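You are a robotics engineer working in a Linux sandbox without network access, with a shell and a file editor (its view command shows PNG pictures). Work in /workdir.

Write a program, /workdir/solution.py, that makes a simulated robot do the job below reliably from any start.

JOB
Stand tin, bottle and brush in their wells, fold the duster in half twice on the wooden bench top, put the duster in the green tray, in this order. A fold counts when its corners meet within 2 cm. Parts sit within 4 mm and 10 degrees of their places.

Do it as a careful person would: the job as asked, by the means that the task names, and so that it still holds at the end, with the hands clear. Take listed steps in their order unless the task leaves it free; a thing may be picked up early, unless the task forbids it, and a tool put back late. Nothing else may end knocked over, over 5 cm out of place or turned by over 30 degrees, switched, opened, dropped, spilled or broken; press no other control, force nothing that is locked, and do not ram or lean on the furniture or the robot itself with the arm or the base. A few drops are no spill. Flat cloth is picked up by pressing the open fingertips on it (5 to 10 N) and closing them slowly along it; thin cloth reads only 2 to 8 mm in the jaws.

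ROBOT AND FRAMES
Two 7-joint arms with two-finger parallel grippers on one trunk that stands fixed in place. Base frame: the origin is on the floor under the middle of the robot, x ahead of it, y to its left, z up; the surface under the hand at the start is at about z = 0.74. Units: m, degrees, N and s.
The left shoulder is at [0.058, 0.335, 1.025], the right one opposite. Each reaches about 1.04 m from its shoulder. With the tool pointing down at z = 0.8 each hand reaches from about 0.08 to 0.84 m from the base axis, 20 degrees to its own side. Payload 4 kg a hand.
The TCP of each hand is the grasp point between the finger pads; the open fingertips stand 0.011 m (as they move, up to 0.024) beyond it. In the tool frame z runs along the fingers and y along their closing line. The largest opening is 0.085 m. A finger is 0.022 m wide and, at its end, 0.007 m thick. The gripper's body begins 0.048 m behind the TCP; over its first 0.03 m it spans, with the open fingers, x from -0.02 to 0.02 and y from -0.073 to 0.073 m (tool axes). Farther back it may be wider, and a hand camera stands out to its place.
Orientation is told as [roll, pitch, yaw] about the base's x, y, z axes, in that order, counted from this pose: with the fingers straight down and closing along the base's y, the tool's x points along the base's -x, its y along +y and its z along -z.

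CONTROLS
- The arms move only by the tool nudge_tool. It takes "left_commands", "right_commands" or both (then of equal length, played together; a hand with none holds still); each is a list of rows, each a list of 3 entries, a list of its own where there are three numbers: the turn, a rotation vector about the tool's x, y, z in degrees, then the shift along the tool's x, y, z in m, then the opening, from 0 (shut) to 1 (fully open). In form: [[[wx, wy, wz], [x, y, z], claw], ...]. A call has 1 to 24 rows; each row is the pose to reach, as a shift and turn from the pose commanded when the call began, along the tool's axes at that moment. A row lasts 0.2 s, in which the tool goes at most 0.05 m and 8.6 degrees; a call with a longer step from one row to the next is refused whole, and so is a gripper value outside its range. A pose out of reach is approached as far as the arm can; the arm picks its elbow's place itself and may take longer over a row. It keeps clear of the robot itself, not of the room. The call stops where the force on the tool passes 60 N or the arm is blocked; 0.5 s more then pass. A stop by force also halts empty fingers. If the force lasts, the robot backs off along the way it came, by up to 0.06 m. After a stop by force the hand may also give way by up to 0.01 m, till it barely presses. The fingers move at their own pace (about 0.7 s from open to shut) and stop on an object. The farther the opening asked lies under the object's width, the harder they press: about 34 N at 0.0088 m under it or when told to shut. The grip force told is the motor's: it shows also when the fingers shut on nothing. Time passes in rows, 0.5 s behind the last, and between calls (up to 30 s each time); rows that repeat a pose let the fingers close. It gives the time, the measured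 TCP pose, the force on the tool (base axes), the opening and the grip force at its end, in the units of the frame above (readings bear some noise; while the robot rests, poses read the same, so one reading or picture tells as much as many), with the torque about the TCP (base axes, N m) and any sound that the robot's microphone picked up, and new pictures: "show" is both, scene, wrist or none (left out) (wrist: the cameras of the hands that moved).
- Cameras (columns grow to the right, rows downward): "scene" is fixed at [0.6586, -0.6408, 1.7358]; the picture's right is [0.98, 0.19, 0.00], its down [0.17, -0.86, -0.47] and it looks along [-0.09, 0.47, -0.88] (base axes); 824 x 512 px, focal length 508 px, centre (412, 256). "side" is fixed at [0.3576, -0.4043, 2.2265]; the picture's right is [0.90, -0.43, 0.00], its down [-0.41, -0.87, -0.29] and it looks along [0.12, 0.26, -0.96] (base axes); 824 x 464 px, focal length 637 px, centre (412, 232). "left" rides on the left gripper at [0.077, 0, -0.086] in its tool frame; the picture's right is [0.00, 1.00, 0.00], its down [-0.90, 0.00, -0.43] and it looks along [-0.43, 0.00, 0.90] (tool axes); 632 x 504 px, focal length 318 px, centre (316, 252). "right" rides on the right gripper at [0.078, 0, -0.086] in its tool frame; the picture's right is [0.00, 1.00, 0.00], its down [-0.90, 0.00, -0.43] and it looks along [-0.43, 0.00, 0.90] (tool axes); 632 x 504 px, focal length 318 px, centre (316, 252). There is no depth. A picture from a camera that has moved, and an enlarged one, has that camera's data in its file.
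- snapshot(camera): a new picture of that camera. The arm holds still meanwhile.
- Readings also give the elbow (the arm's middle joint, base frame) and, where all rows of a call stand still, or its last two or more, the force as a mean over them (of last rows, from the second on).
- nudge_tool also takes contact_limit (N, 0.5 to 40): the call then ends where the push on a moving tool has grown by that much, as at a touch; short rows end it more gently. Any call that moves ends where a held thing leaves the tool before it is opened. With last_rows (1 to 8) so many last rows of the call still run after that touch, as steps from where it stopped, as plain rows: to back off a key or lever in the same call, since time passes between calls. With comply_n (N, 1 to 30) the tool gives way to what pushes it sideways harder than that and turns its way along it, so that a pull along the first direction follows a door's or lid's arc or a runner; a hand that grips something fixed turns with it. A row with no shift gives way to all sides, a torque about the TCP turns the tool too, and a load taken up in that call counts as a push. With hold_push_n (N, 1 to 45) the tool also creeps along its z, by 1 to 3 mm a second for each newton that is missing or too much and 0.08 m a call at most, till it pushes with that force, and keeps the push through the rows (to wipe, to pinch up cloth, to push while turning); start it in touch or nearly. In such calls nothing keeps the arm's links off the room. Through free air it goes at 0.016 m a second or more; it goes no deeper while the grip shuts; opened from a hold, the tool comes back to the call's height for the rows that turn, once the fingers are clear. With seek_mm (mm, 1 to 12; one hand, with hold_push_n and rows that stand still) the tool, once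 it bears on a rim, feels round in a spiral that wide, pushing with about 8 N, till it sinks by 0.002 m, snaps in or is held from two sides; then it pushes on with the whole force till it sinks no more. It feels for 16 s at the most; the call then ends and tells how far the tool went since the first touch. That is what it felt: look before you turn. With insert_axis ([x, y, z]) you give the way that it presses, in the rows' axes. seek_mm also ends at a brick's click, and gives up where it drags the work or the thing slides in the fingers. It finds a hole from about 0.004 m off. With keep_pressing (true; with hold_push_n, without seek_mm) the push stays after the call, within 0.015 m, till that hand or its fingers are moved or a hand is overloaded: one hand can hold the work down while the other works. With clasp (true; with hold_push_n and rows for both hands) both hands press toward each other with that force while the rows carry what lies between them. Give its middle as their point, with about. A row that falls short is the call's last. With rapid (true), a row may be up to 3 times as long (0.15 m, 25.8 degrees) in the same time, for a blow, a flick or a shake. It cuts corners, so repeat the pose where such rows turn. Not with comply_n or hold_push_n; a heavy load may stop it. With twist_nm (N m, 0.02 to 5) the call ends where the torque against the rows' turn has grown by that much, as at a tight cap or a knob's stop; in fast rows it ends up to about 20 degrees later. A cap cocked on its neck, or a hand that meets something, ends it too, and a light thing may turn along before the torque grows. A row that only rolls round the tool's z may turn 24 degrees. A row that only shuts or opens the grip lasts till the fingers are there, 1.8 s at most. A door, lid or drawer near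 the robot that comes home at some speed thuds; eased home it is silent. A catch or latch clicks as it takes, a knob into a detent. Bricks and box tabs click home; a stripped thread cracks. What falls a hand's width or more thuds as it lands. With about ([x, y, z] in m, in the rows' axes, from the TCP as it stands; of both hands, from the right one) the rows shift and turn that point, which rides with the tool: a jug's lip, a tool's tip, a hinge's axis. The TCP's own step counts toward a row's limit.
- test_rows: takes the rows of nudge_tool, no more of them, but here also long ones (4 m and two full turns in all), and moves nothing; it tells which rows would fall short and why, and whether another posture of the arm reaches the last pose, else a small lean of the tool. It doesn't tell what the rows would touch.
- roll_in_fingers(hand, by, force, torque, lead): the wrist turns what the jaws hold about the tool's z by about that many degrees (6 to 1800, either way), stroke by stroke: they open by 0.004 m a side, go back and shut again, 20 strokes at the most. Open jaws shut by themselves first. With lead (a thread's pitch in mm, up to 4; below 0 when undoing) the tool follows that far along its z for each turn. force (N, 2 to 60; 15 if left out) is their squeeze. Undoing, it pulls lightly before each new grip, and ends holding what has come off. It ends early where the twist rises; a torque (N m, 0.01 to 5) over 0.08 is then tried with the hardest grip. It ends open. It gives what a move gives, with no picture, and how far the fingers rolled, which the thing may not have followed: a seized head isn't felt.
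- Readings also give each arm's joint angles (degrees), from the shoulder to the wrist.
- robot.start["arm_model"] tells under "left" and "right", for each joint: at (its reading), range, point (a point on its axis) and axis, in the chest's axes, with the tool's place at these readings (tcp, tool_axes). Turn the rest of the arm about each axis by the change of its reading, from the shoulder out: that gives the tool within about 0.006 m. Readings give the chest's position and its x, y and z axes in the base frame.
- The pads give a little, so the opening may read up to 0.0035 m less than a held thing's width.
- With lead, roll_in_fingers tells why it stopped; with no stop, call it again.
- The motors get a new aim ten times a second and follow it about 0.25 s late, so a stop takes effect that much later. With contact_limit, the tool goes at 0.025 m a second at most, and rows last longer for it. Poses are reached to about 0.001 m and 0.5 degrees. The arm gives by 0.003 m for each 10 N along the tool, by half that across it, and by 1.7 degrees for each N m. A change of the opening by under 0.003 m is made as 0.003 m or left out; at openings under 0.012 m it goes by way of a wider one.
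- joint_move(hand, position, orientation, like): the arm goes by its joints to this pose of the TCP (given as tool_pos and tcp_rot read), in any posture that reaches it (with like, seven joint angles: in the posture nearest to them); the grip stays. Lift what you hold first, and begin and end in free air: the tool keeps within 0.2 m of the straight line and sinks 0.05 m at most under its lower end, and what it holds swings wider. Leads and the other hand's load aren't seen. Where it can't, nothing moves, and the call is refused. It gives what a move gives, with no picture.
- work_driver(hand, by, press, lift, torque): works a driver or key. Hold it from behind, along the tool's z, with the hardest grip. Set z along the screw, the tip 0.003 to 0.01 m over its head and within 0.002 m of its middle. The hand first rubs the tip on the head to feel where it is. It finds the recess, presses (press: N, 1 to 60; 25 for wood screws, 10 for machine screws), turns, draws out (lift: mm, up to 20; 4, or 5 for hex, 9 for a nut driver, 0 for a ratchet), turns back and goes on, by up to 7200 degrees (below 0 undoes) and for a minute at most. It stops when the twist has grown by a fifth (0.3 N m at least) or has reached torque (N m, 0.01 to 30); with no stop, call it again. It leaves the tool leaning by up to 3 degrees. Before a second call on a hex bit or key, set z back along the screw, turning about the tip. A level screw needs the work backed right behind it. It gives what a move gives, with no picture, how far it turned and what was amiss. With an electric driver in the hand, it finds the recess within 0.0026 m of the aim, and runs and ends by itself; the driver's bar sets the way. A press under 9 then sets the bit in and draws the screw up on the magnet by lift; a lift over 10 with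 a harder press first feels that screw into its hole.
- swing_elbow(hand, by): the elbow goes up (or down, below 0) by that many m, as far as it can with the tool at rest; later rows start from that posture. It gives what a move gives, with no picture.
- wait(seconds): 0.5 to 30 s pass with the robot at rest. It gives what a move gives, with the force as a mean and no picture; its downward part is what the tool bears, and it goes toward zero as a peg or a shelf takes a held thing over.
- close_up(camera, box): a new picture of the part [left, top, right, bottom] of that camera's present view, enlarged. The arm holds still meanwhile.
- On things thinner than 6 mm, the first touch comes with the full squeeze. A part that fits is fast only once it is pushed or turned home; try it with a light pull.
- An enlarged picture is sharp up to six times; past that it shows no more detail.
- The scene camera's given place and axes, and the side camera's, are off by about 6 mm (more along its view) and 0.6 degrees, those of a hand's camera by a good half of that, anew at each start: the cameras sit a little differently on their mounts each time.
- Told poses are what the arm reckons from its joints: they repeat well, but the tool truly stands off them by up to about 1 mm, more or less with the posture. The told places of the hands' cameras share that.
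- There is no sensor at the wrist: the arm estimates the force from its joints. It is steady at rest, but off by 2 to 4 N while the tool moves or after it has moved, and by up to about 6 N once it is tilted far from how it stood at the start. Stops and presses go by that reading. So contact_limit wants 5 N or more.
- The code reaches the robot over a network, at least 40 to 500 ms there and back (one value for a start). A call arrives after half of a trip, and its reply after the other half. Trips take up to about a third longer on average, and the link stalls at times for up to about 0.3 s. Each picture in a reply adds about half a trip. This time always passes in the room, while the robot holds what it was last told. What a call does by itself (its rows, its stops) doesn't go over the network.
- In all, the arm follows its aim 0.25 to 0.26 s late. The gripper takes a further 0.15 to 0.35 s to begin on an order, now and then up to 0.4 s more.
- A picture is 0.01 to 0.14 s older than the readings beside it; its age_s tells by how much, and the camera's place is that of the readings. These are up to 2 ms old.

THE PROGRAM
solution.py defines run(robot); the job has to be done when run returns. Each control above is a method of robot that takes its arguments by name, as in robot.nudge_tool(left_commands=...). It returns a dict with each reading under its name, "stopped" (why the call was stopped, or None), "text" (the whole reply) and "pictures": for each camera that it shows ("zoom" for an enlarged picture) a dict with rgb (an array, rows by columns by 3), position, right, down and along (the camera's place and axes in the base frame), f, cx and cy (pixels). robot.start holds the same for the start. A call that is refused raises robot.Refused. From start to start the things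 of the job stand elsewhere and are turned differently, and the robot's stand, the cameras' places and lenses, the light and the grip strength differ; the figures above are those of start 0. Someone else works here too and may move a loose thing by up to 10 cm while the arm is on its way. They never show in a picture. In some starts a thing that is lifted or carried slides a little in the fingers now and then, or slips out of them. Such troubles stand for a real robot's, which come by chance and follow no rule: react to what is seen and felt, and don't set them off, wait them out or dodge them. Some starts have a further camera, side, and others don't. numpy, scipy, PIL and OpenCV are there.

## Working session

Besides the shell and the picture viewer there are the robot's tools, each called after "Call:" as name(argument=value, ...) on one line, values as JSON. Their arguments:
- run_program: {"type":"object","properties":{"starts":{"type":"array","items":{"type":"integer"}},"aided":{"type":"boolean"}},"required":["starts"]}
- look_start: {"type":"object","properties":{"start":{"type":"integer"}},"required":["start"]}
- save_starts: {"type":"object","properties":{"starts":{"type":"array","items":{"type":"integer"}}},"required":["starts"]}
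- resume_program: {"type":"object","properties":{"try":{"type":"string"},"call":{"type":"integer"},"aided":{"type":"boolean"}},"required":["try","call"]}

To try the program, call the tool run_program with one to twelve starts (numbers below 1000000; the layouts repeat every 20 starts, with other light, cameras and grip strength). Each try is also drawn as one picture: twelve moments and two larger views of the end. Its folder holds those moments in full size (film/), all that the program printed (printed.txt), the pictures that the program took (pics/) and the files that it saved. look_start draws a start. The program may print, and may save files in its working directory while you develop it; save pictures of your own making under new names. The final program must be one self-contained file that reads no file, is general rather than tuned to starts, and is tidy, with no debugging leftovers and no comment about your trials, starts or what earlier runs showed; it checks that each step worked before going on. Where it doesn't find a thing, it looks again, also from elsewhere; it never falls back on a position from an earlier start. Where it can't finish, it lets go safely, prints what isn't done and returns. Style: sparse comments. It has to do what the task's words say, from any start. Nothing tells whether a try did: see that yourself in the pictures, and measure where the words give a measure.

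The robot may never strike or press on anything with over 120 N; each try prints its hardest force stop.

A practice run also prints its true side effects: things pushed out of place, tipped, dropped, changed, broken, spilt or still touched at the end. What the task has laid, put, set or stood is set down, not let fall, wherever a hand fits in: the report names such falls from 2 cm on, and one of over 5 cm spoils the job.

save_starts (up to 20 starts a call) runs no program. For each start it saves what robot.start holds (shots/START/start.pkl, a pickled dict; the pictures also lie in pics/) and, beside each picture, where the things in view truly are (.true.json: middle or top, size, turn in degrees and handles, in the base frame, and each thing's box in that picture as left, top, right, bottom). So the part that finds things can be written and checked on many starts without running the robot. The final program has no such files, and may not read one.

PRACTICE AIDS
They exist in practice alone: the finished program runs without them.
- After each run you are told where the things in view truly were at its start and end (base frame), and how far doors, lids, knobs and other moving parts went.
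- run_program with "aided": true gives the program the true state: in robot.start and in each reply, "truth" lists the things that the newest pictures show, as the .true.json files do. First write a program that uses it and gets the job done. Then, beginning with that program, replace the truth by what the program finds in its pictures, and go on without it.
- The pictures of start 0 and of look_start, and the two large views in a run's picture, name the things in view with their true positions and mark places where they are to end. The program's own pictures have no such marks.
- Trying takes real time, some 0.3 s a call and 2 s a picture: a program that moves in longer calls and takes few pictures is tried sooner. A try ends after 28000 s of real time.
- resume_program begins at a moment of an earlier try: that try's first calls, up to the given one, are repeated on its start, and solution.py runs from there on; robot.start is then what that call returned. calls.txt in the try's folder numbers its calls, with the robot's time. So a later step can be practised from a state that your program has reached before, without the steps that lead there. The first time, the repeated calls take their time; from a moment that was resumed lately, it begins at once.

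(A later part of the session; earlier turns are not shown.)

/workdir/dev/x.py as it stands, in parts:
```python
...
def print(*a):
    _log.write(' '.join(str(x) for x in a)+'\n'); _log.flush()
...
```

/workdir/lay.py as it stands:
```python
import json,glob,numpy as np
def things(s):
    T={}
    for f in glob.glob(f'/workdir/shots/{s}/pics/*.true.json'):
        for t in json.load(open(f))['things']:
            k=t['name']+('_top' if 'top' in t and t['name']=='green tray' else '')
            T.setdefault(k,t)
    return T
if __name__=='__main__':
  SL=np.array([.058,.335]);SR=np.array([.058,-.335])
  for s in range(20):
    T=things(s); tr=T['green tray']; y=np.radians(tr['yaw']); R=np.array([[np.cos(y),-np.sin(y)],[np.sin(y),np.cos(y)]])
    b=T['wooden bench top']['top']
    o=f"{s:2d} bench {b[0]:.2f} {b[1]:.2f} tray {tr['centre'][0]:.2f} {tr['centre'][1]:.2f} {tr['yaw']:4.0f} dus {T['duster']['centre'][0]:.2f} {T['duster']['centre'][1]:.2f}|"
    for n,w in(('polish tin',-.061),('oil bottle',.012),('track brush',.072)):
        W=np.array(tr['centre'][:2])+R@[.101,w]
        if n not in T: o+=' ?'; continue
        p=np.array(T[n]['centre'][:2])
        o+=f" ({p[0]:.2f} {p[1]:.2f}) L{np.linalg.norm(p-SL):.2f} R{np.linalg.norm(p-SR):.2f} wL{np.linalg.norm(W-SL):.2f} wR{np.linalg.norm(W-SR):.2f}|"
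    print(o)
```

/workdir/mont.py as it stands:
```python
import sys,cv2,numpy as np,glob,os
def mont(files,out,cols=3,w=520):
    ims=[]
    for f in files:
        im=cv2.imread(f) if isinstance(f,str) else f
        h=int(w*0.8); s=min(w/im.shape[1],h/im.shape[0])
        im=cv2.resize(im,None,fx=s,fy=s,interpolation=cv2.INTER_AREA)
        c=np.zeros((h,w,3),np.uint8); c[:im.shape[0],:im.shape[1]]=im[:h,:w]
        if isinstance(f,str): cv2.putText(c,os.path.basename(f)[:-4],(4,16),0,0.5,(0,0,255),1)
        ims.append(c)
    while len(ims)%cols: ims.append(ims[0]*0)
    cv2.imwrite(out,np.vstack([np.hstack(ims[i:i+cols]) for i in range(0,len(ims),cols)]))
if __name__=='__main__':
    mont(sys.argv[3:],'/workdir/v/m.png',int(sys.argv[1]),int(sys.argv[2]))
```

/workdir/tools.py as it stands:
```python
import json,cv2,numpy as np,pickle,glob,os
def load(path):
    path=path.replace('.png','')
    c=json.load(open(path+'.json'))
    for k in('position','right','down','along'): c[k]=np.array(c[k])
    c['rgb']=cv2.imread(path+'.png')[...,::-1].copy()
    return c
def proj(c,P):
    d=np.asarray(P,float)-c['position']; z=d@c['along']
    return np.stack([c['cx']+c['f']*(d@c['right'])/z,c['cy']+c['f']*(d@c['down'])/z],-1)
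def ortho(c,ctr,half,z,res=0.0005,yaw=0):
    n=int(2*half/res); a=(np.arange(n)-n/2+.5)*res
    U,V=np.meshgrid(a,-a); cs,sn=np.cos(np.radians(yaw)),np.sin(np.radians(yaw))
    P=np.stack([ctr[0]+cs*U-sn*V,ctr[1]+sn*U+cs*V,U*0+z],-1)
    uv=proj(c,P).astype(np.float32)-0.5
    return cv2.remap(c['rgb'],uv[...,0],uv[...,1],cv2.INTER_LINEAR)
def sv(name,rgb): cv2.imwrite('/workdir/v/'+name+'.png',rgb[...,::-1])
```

View /workdir/v/m.png

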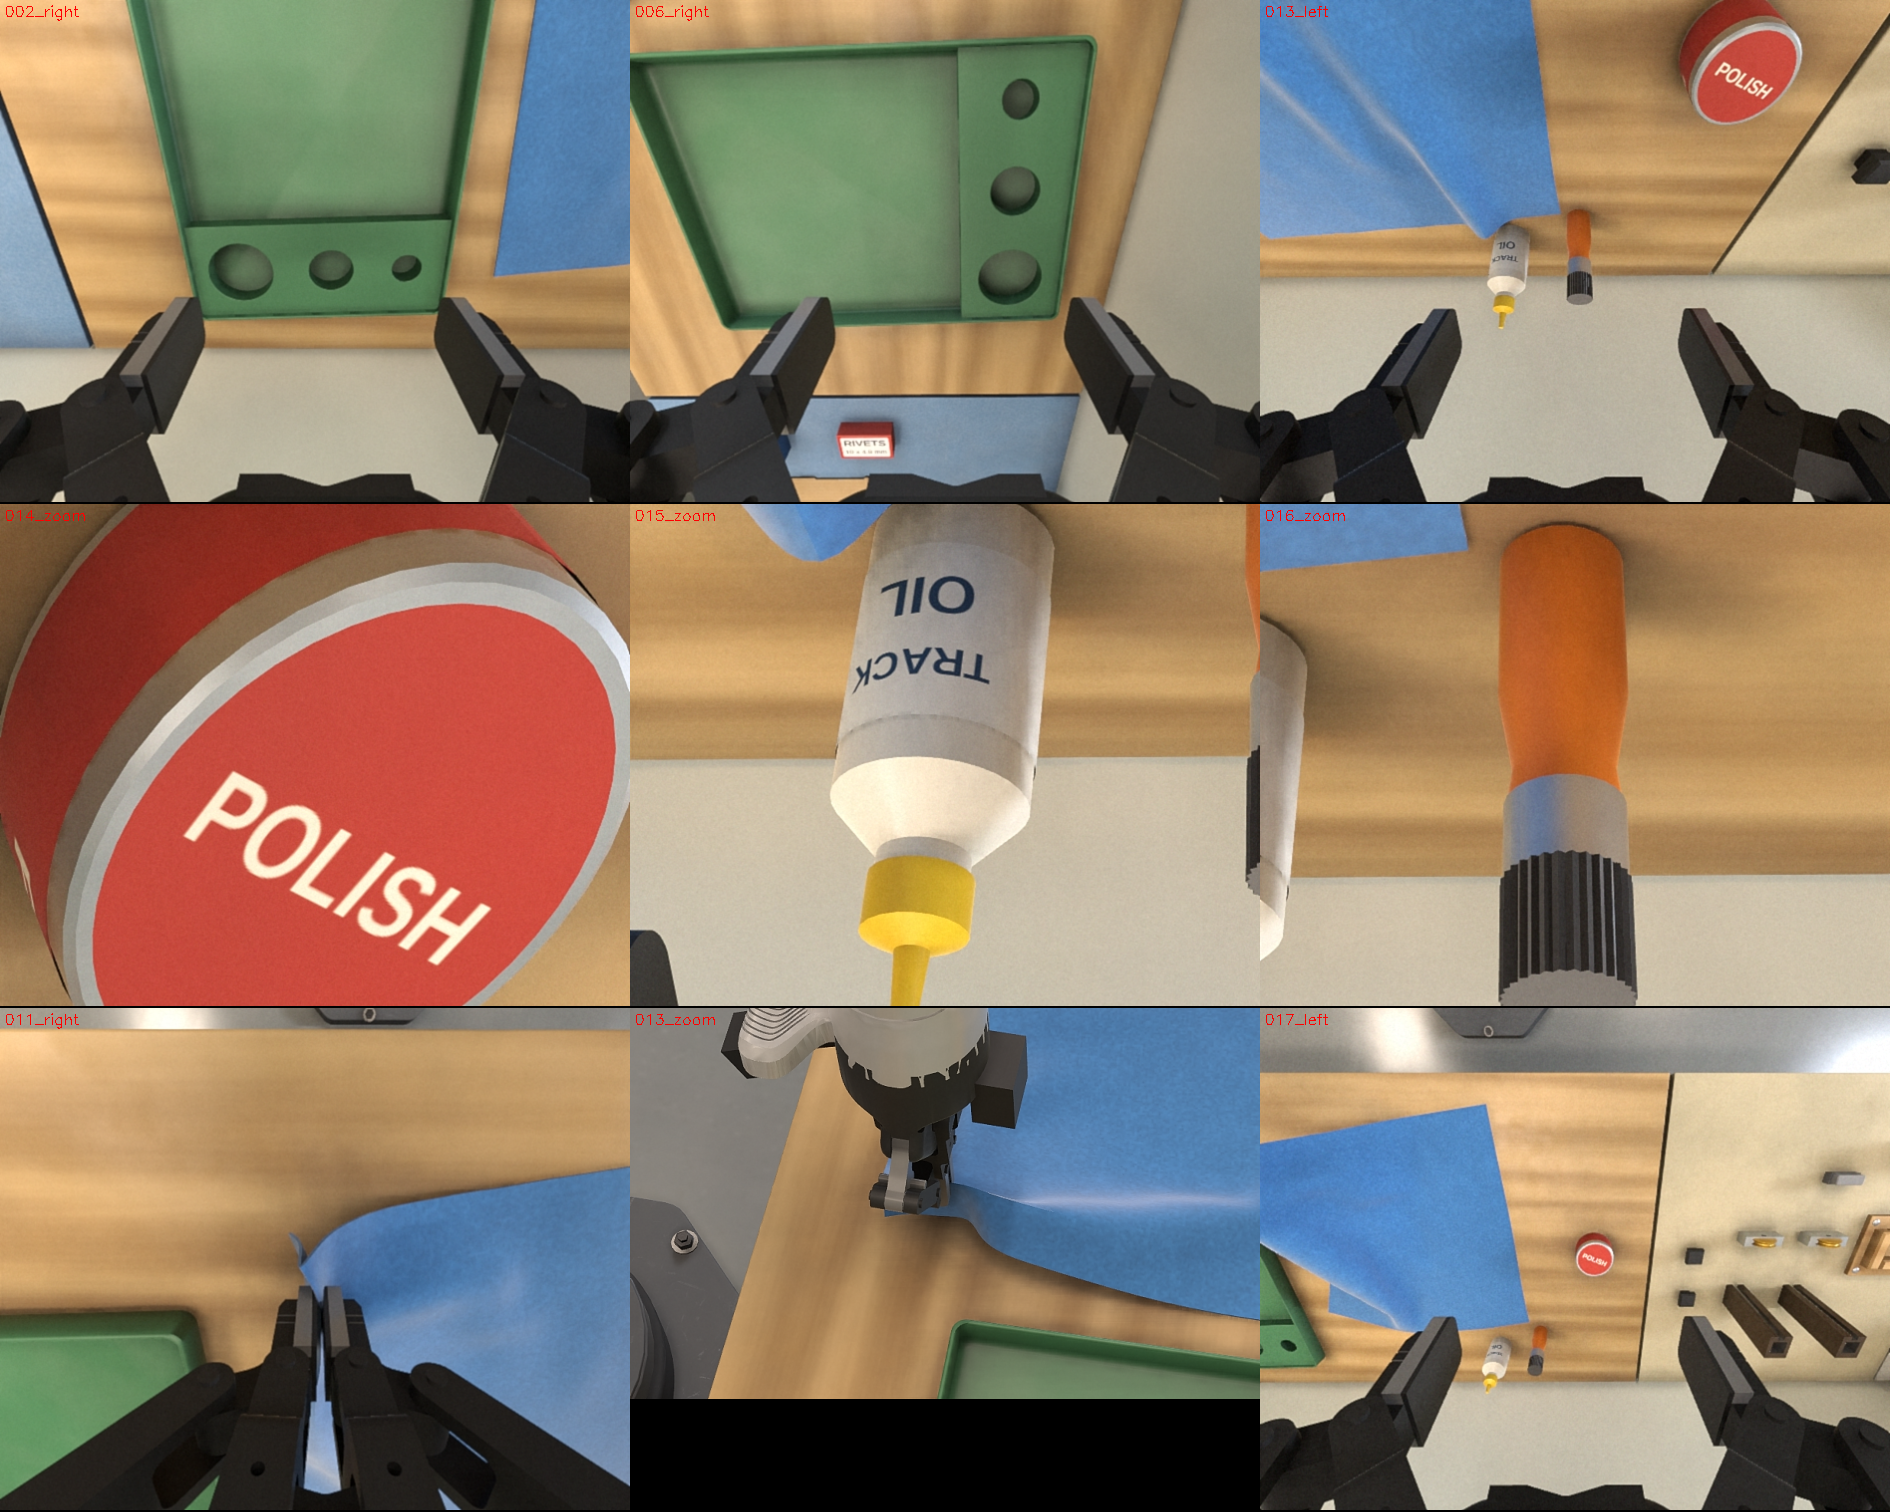

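```bash
cd /workdir && cat > t1.py <<'E'
from tools import *
from scipy.optimize import least_squares
def ring(p,r,z,n=90):
    a=np.linspace(0,2*np.pi,n); return np.stack([p[0]+r*np.cos(a),p[1]+r*np.sin(a),0*a+.74+z],-1)
out=[]
for f,p,prof,sh in [('015_zoom',(0.762,0.12),[(0.017,0),(0.017,0.056),(0.007,0.068),(0.0085,0.071),(0.0085,0.081),(0.003,0.083),(0.0015,0.098)],None),
   ('016_zoom',(0.734,0.186),[(0.011,0),(0.011,0.035),(0.0085,0.05),(0.0095,0.05),(0.0095,0.064),(0.01,0.086)],None),
   ('013_left',(0.59,0.267),[(0.025,0),(0.025,0.027),(0.025,0.037),(0.0225,0.037)],None)]:
    c=load('runs/002_start0/pics/'+f); print(c['position'],c['f'],c['rgb'].shape)
    # rectify on the vertical plane through the axis
    d=np.array([p[0],p[1],0])-c['position']*[1,1,0]; d/=np.linalg.norm(d); s=np.cross(d,[0,0,1])
    u=np.arange(-.035,.035,.0002); z=np.arange(.115,-.03,-.0002); U,Zz=np.meshgrid(u,z)
    P=np.array([p[0],p[1],.74])+U[...,None]*s+Zz[...,None]*[0,0,1]
    uv=proj(c,P).astype(np.float32)-.5
    im=cv2.remap(c['rgb'],uv[...,0],uv[...,1],cv2.INTER_CUBIC)
    for k in range(0,11):
        y=int((.115-k*.01)/.0002); cv2.line(im,(0,y),(20,y),(255,0,255),1); cv2.putText(im,str(k*10),(22,y+4),0,.4,(255,0,255))
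    im2=im.copy()
    for r,zz in prof:
        R=ring(p,r,zz); v=R-c['position']; t=((np.array([p[0],p[1],.74])-c['position'])@d)/(v@d); Q=c['position']+v*t[:,None]-[p[0],p[1],.74]
        pts=np.stack([(Q@s+.035)/.0002,(.115-Q[:,2])/.0002],-1)
        cv2.polylines(im2,[np.int32(pts)],True,(0,255,0),1)
    out+=[im,im2]
sv('a',np.hstack(out))
E
python3 t1.py
```

```text
[0.5103 0.18   0.9359] 1667.3 (504, 632, 3)
[0.5102 0.1799 0.9361] 1667.3 (504, 632, 3)
[0.5102 0.1799 0.9358] 317.6 (504, 632, 3)
```

View /workdir/v/a.png

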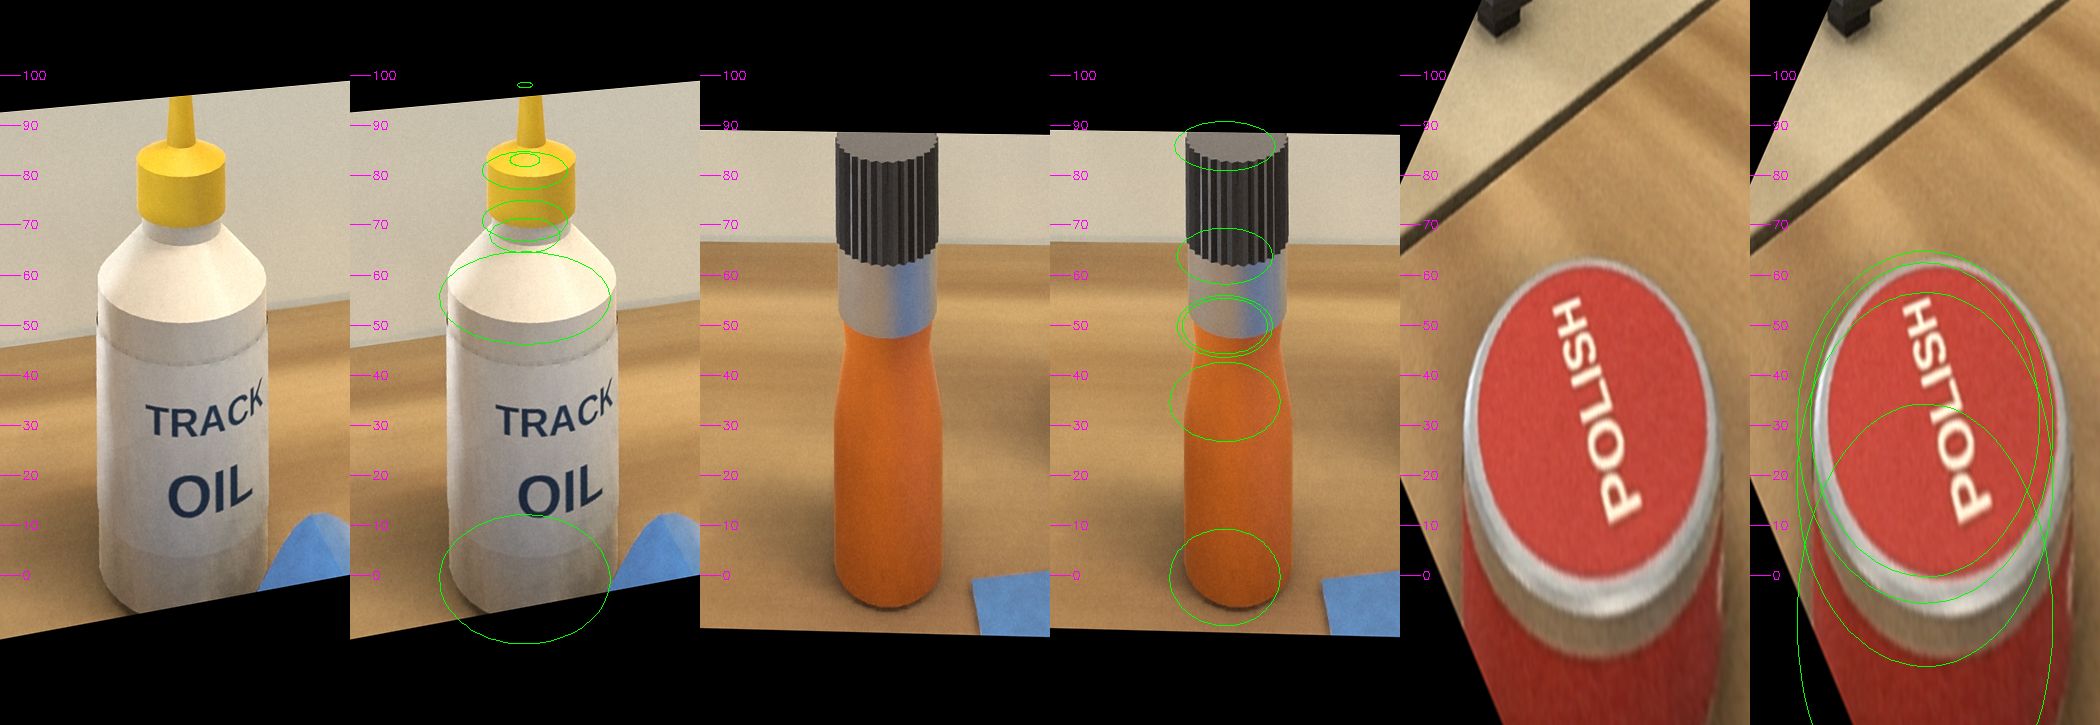

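```bash
cd /workdir && ls shots/*/pics/000_side.png | wc -l; python3 mont.py 3 620 $(ls shots/*/pics/000_side.png | head -6) shots/5/pics/000_left.png shots/11/pics/000_left.png shots/16/pics/000_right.png; python3 - <<'E'
import pickle,numpy as np
for s in range(20):
    d=pickle.load(open(f'/workdir/shots/{s}/start.pkl','rb'))
    print(s,*[(np.round(d[h+'_tool_pos'],2).tolist(),round(d[h+'_tcp_rot'][2]),np.round(d[h+'_joint angles']).astype(int).tolist()) for h in('left','right')])
print([j['range'] for j in d['arm_model']['left']['joints']] if 'joints' in d['arm_model']['left'] else d['arm_model']['left'])
E
```

```text
20
0 ([0.49, 0.24, 1.06], 0, [-19, 24, -48, 81, 18, 83, 151]) ([0.48, -0.25, 1.03], 0, [-34, 37, -77, 87, 36, 85, 136])
1 ([0.52, 0.16, 0.99], 0, [-8, 36, -49, 80, 27, 76, 137]) ([0.51, -0.18, 1.0], 0, [-10, 32, -46, 83, 23, 75, 142])
2 ([0.49, 0.23, 1.03], 0, [-10, 23, -33, 86, 13, 75, 156]) ([0.5, -0.21, 1.06], 0, [-17, 28, -52, 78, 22, 84, 146])
3 ([0.41, 0.2, 1.09], 0, [-32, 28, -82, 87, 27, 89, 131]) ([0.51, -0.19, 1.02], 0, [-13, 31, -51, 81, 24, 79, 142])
4 ([0.52, 0.17, 1.01], 0, [-2, 29, -34, 79, 16, 76, 148]) ([0.5, -0.21, 1.03], 0, [-17, 31, -55, 81, 25, 81, 142])
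5 ([0.52, 0.35, 0.99], 0, [28, 28, 48, 89, -22, 72, -157]) ([0.46, -0.06, 1.0], 0, [19, 27, -23, 82, 10, 74, 137])
6 ([0.3, 0.58, 1.06], 0, [-45, 6, 1, 98, 0, 76, -134]) ([0.5, -0.21, 1.01], 0, [-18, 32, -56, 84, 26, 78, 142])
7 ([0.52, 0.35, 1.01], 0, [-37, 34, -60, 83, 30, 80, 156]) ([0.45, -0.07, 1.08], 0, [22, 23, -18, 72, 7, 86, 141])
8 ([0.48, 0.25, 1.05], 0, [-4, 19, -22, 84, 7, 78, 163]) ([0.51, -0.2, 1.02], 0, [-16, 32, -54, 82, 26, 79, 142])
9 ([0.45, 0.11, 1.07], 0, [12, 21, -27, 79, 9, 83, 142]) ([0.47, -0.28, 1.05], 0, [-40, 35, -81, 87, 34, 87, 139])
10 ([0.54, 0.3, 1.0], 0, [-33, 42, -69, 82, 39, 83, 144]) ([0.45, -0.11, 1.04], 0, [8, 23, -33, 83, 13, 78, 138])
11 ([0.47, 0.28, 1.06], 0, [136, -45, 80, 89, 45, 98, 128]) ([0.44, -0.14, 1.06], 0, [0, 19, -37, 84, 12, 80, 142])
12 ([0.46, 0.29, 1.04], 0, [-43, 30, -75, 91, 30, 81, 145]) ([0.44, -0.12, 1.04], 0, [3, 22, -36, 84, 13, 78, 140])
13 ([0.42, 0.18, 1.09], 0, [-2, 13, -30, 86, 7, 83, 151]) ([0.51, -0.19, 0.98], 0, [-12, 32, -47, 86, 24, 73, 142])
14 ([0.43, 0.17, 1.05], 0, [-2, 16, -34, 89, 9, 78, 147]) ([0.49, -0.22, 1.0], 0, [-22, 32, -58, 87, 28, 76, 142])
15 ([0.46, 0.3, 1.07], 0, [132, -44, 78, 89, 44, 99, 130]) ([0.54, -0.09, 0.99], 0, [10, 36, -30, 71, 18, 77, 141])
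16 ([0.45, 0.1, 1.05], 0, [9, 23, -33, 81, 12, 80, 138]) ([0.54, -0.39, 1.02], 0, [23, 31, 52, 80, -25, 81, -151])
17 ([0.47, 0.27, 1.01], 0, [-35, 32, -69, 92, 30, 77, 143]) ([0.52, -0.16, 1.0], 0, [-4, 32, -41, 78, 21, 77, 142])
18 ([0.5, 0.21, 1.02], 0, [-8, 26, -36, 83, 15, 77, 151]) ([0.54, -0.23, 0.98], 0, [-18, 37, -53, 82, 30, 76, 144])
19 ([0.51, 0.18, 1.04], 0, [-7, 29, -42, 77, 20, 81, 145]) ([0.51, -0.19, 0.98], 0, [-11, 33, -47, 84, 25, 73, 141])
{'at': [-6.97, 29.42, -42.32, 77.26, 19.69, 80.67, 145.3], 'range': [[-175.0, 175.0], [-126.0, 126.0], [-175.0, 175.0], [2.0, 145.0], [-175.0, 175.0], [-117.0, 117.0], [-175.0, 175.0]], 'point': [[0.06, 0.33, -0.1284], [0.0593, 0.3353, 0.0], [0.1611, 0.3542, 0.1833], [0.2606, 0.3616, 0.3686], [0.4264, 0.2392, 0.3369], [0.5122, 0.1795, 0.3197], [0.5123, 0.1796, 0.1523]], 'axis': [[0.0, 0.0, -1.0], [-0.1214, 0.9926, 0.0], [0.4875, 0.0596, 0.8711], [0.4924, 0.8051, -0.3307], [0.8108, -0.5625, -0.1622], [0.5703, 0.8215, 0.0019], [0.0011, 0.0016, -1.0]], 'slides': [False, False, False, False, False, False, False], 'tcp': [0.5124, 0.1799, 0.0102], 'tool_axes': [[-1.0, 0.0012, -0.0011], [0.0012, 1.0, 0.0016], [0.0011, 0.0016, -1.0]]}
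```

View /workdir/v/m.png

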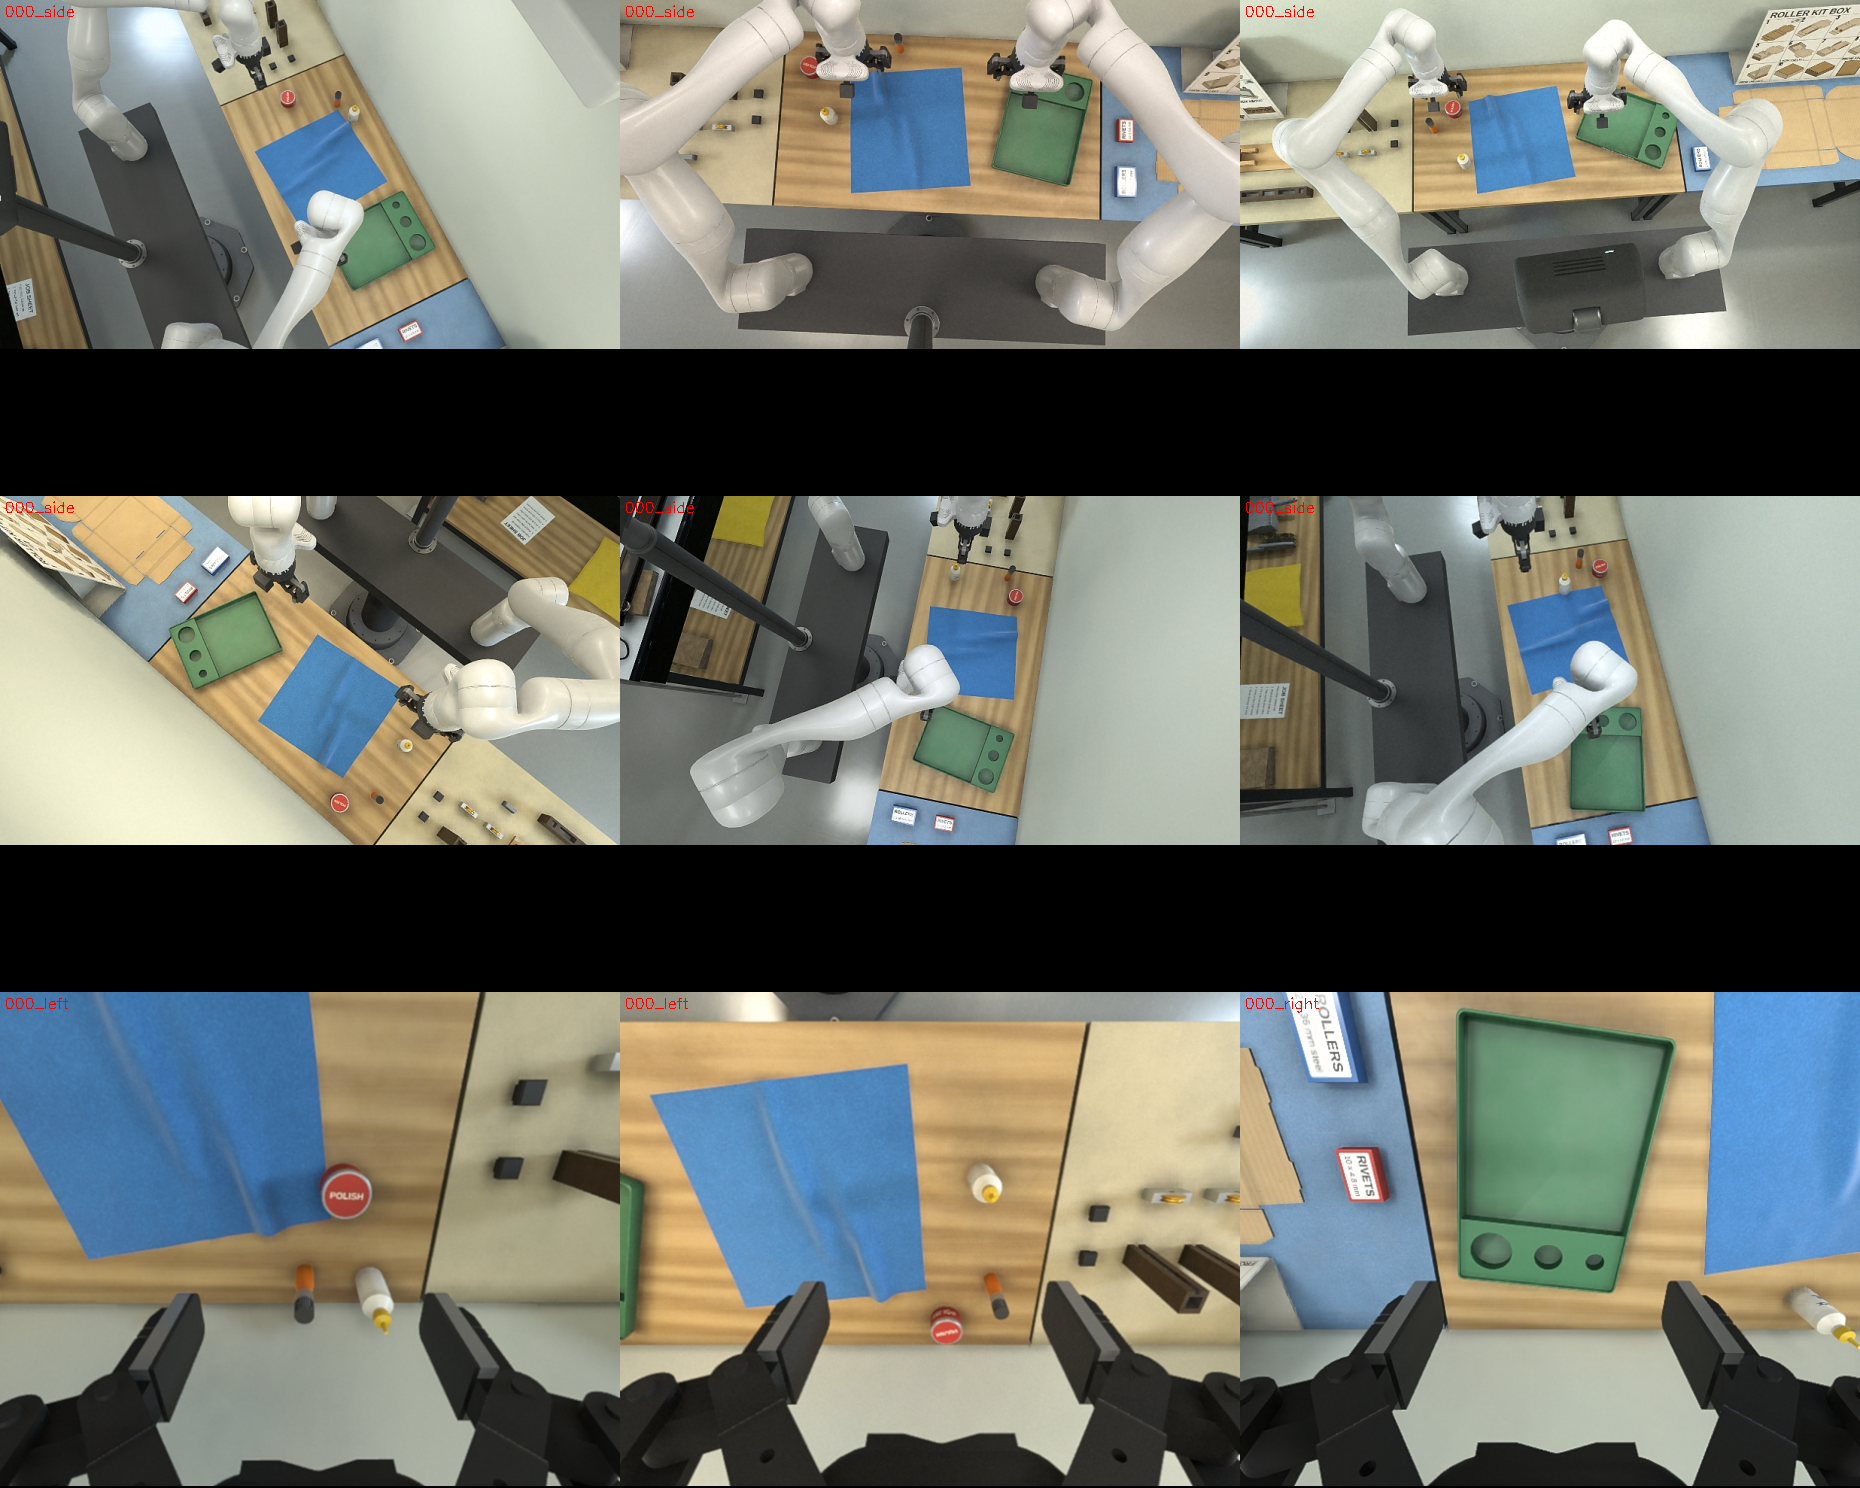

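```bash
cd /workdir && cat > t2.py <<'E'
from tools import *
from scipy.spatial.transform import Rotation
DOWN=np.diag([-1.,1,-1])
out=[]
for s,h in((0,'right'),(3,'left'),(7,'right')):
    d=pickle.load(open(f'shots/{s}/start.pkl','rb')); c=d['pictures'][h]
    c={k:(np.array(v) if k in('position','right','down','along') else v) for k,v in c.items()}
    A=Rotation.from_euler('xyz',d[h+'_tcp_rot'],degrees=True).as_matrix()@DOWN; p=np.array(d[h+'_tool_pos'])
    print(A.T@(c['position']-p),A.T@c['along'],c['f'],c['cx'],c['cy'],c['rgb'].shape,d[h+'_width'])
    k=3; im=cv2.resize(c['rgb'][270:],None,fx=k,fy=k,interpolation=cv2.INTER_CUBIC)
    im=(255*(im/255.)**0.7).astype(np.uint8)
    for sg in(1,-1):
        for P in([(.011,.0427,.011),(-.011,.0427,.011),(-.011,.0427,-.0265),(.011,.0427,-.0265)],[(.011,.0427,.011),(.011,.0497,.011),(.011,.0497,-.0265),(.011,.0427,-.0265)]):
            uv=(proj(c,p+(np.array(P)*[1,sg,1])@A.T)-[0,270])*k
            cv2.polylines(im,[np.int32(uv)],True,(0,255,0),1)
    out.append(im)
sv('a',np.vstack(out[:2]))
E
python3 t2.py
```

```text
[ 0.07744926 -0.0005     -0.08643531] [-4.29324359e-01 -4.00000000e-04  9.03150688e-01] 317.6 316.0 252.0 (504, 632, 3) 0.0853
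[ 0.07699988  0.00028501 -0.08629963] [-4.29703883e-01  2.74168642e-04  9.02901854e-01] 317.6 316.0 252.0 (504, 632, 3) 0.0851
[ 0.0772      0.00094781 -0.08720179] [-4.29700000e-01  7.60337990e-05  9.03001243e-01] 317.6 316.0 252.0 (504, 632, 3) 0.0852
```

View /workdir/v/a.png

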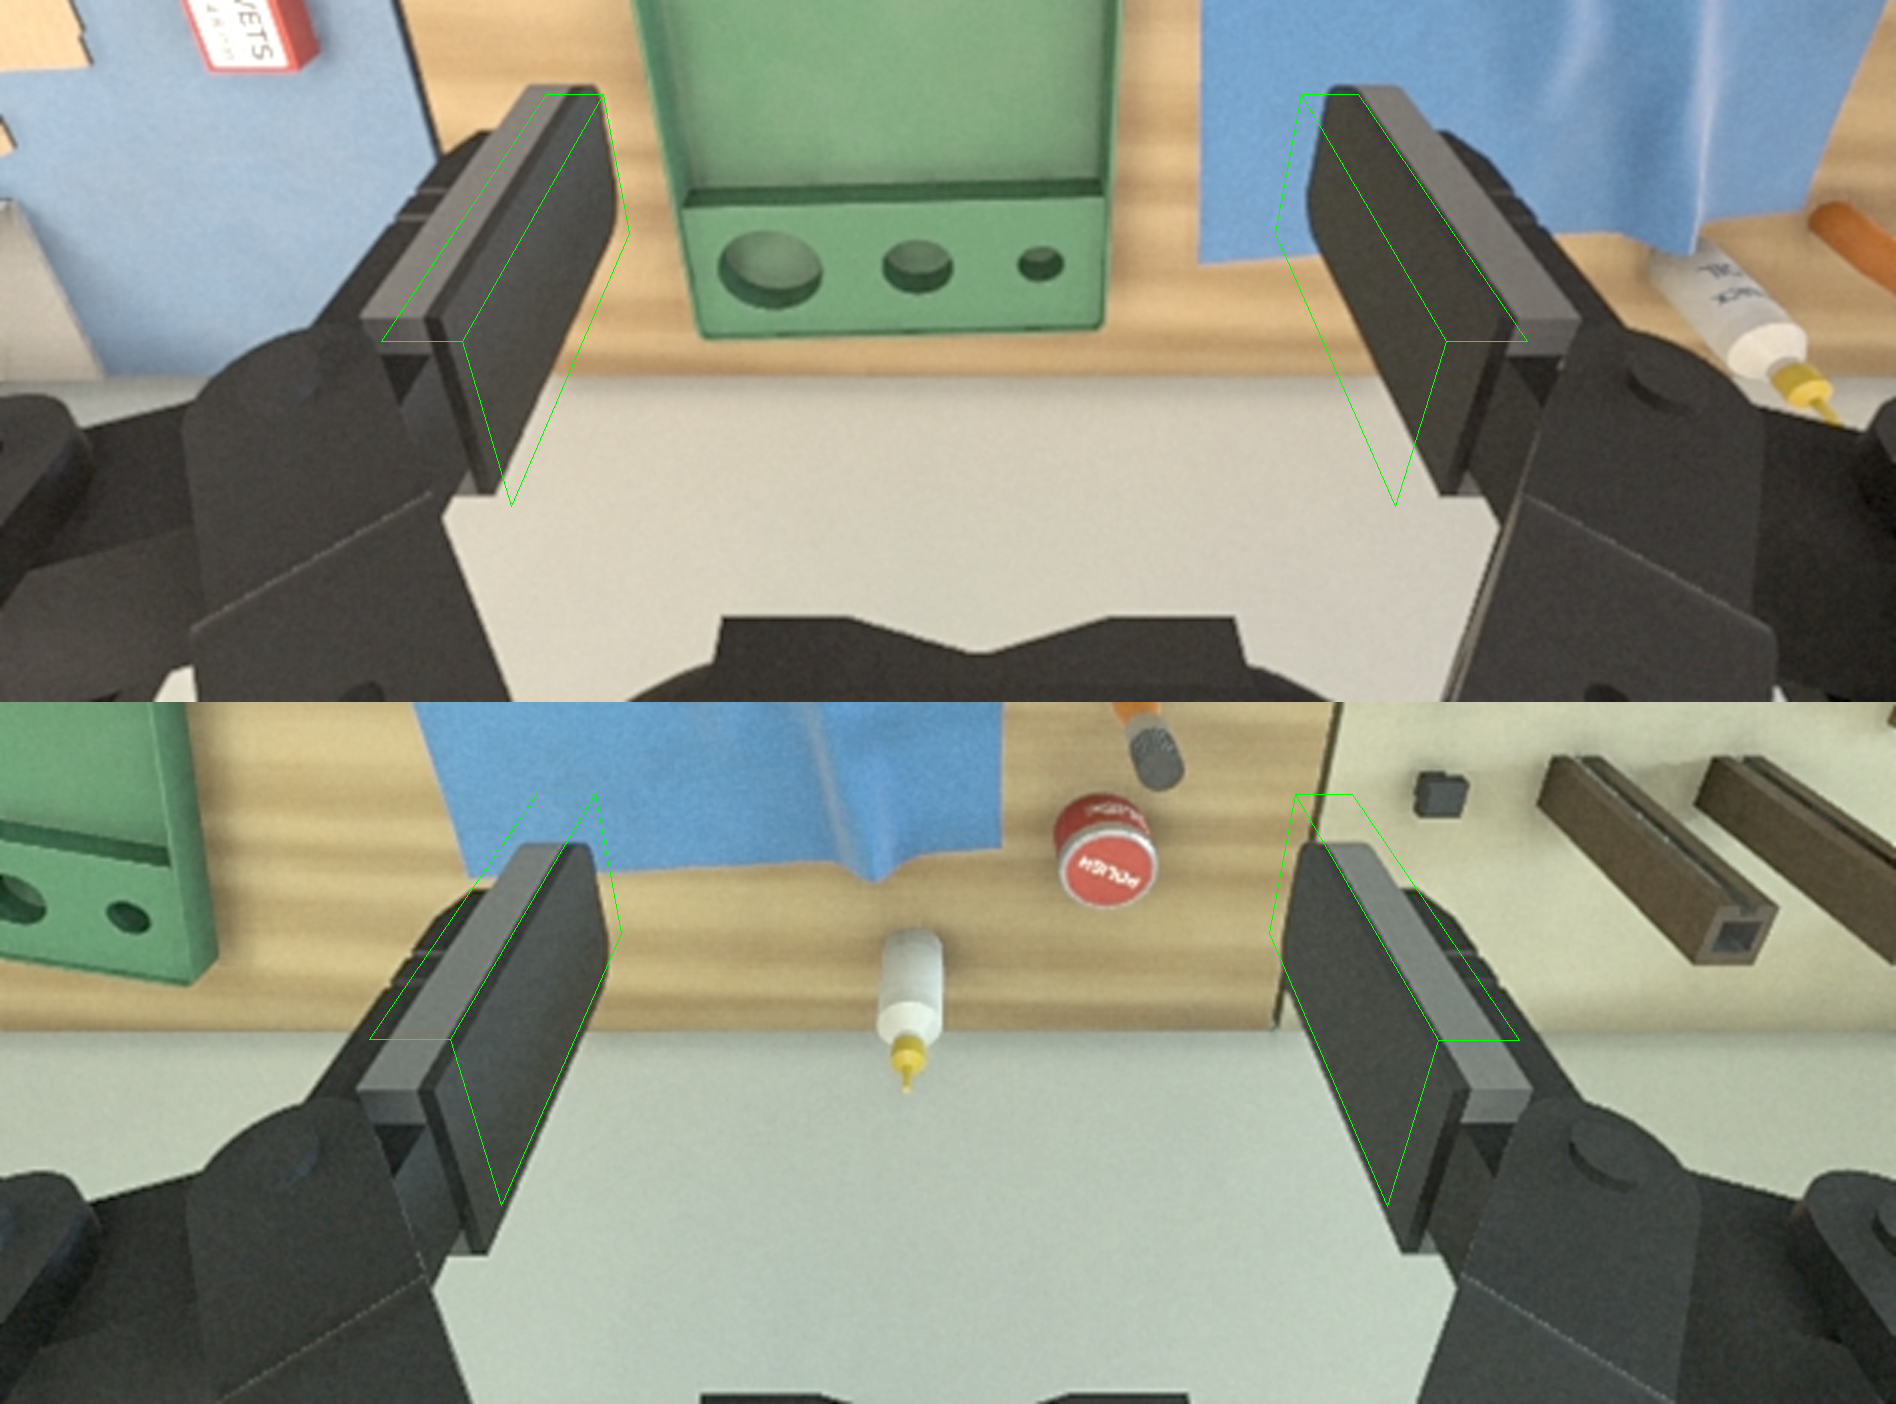

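Call:
save_starts(starts=[120,121,122,123,124,125,126,127,128,129,130,131,132,133,134,135,136,137,138,139])

```text
shots/120: start.pkl, pics/000_scene.true.json, pics/000_right.true.json, pics/000_left.true.json, pics/000_side.true.json
shots/121: start.pkl, pics/000_scene.true.json, pics/000_right.true.json, pics/000_left.true.json, pics/000_side.true.json
shots/122: start.pkl, pics/000_scene.true.json, pics/000_right.true.json, pics/000_left.true.json, pics/000_side.true.json
shots/123: start.pkl, pics/000_scene.true.json, pics/000_right.true.json, pics/000_left.true.json, pics/000_side.true.json
shots/124: start.pkl, pics/000_scene.true.json, pics/000_right.true.json, pics/000_left.true.json, pics/000_side.true.json
shots/125: start.pkl, pics/000_scene.true.json, pics/000_right.true.json, pics/000_left.true.json, pics/000_side.true.json
shots/126: start.pkl, pics/000_scene.true.json, pics/000_right.true.json, pics/000_left.true.json, pics/000_side.true.json
shots/127: start.pkl, pics/000_scene.true.json, pics/000_right.true.json, pics/000_left.true.json, pics/000_side.true.json
shots/128: start.pkl, pics/000_scene.true.json, pics/000_right.true.json, pics/000_left.true.json, pics/000_side.true.json
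shots/129: start.pkl, pics/000_scene.true.json, pics/000_right.true.json, pics/000_left.true.json, pics/000_side.true.json
shots/130: start.pkl, pics/000_scene.true.json, pics/000_right.true.json, pics/000_left.true.json, pics/000_side.true.json
shots/131: start.pkl, pics/000_scene.true.json, pics/000_right.true.json, pics/000_left.true.json, pics/000_side.true.json
shots/132: start.pkl, pics/000_scene.true.json, pics/000_right.true.json, pics/000_left.true.json, pics/000_side.true.json
shots/133: start.pkl, pics/000_scene.true.json, pics/000_right.true.json, pics/000_left.true.json, pics/000_side.true.json
shots/134: start.pkl, pics/000_scene.true.json, pics/000_right.true.json, pics/000_left.true.json, pics/000_side.true.json
shots/135: start.pkl, pics/000_scene.true.json, pics/000_right.true.json, pics/000_left.true.json, pics/000_side.true.json
shots/136: start.pkl, pics/000_scene.true.json, pics/000_right.true.json, pics/000_left.true.json, pics/000_side.true.json
shots/137: start.pkl, pics/000_scene.true.json, pics/000_right.true.json, pics/000_left.true.json, pics/000_side.true.json
shots/138: start.pkl, pics/000_scene.true.json, pics/000_right.true.json, pics/000_left.true.json, pics/000_side.true.json
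shots/139: start.pkl, pics/000_scene.true.json, pics/000_right.true.json, pics/000_left.true.json, pics/000_side.true.json
```

```bash
cd /workdir && cat > t3.py <<'E'
from tools import *
from lay import things
S=sorted(int(x) for x in os.listdir('shots'))
rows=[]
for s in S:
    d=pickle.load(open(f'shots/{s}/start.pkl','rb')); T=things(s)
    for h in('left','right'):
        c=d['pictures'][h]; c={k:(np.array(v) if k in('position','right','down','along') else v) for k,v in c.items()}
        rows.append(cv2.resize(c['rgb'],(190,152),interpolation=cv2.INTER_AREA))
sv('a',np.vstack([np.hstack(rows[i:i+10]) for i in range(0,len(rows),10)]))
print([ (s,list(pickle.load(open(f'shots/{s}/start.pkl','rb'))['pictures'])) for s in S if 'side' not in pickle.load(open(f'shots/{s}/start.pkl','rb'))['pictures']])
print({(p['f'],p['rgb'].shape) for s in S for k,p in pickle.load(open(f'shots/{s}/start.pkl','rb'))['pictures'].items() if k in('left','right')})
E
python3 t3.py
```

```text
[]
{(317.6, (504, 632, 3))}
```

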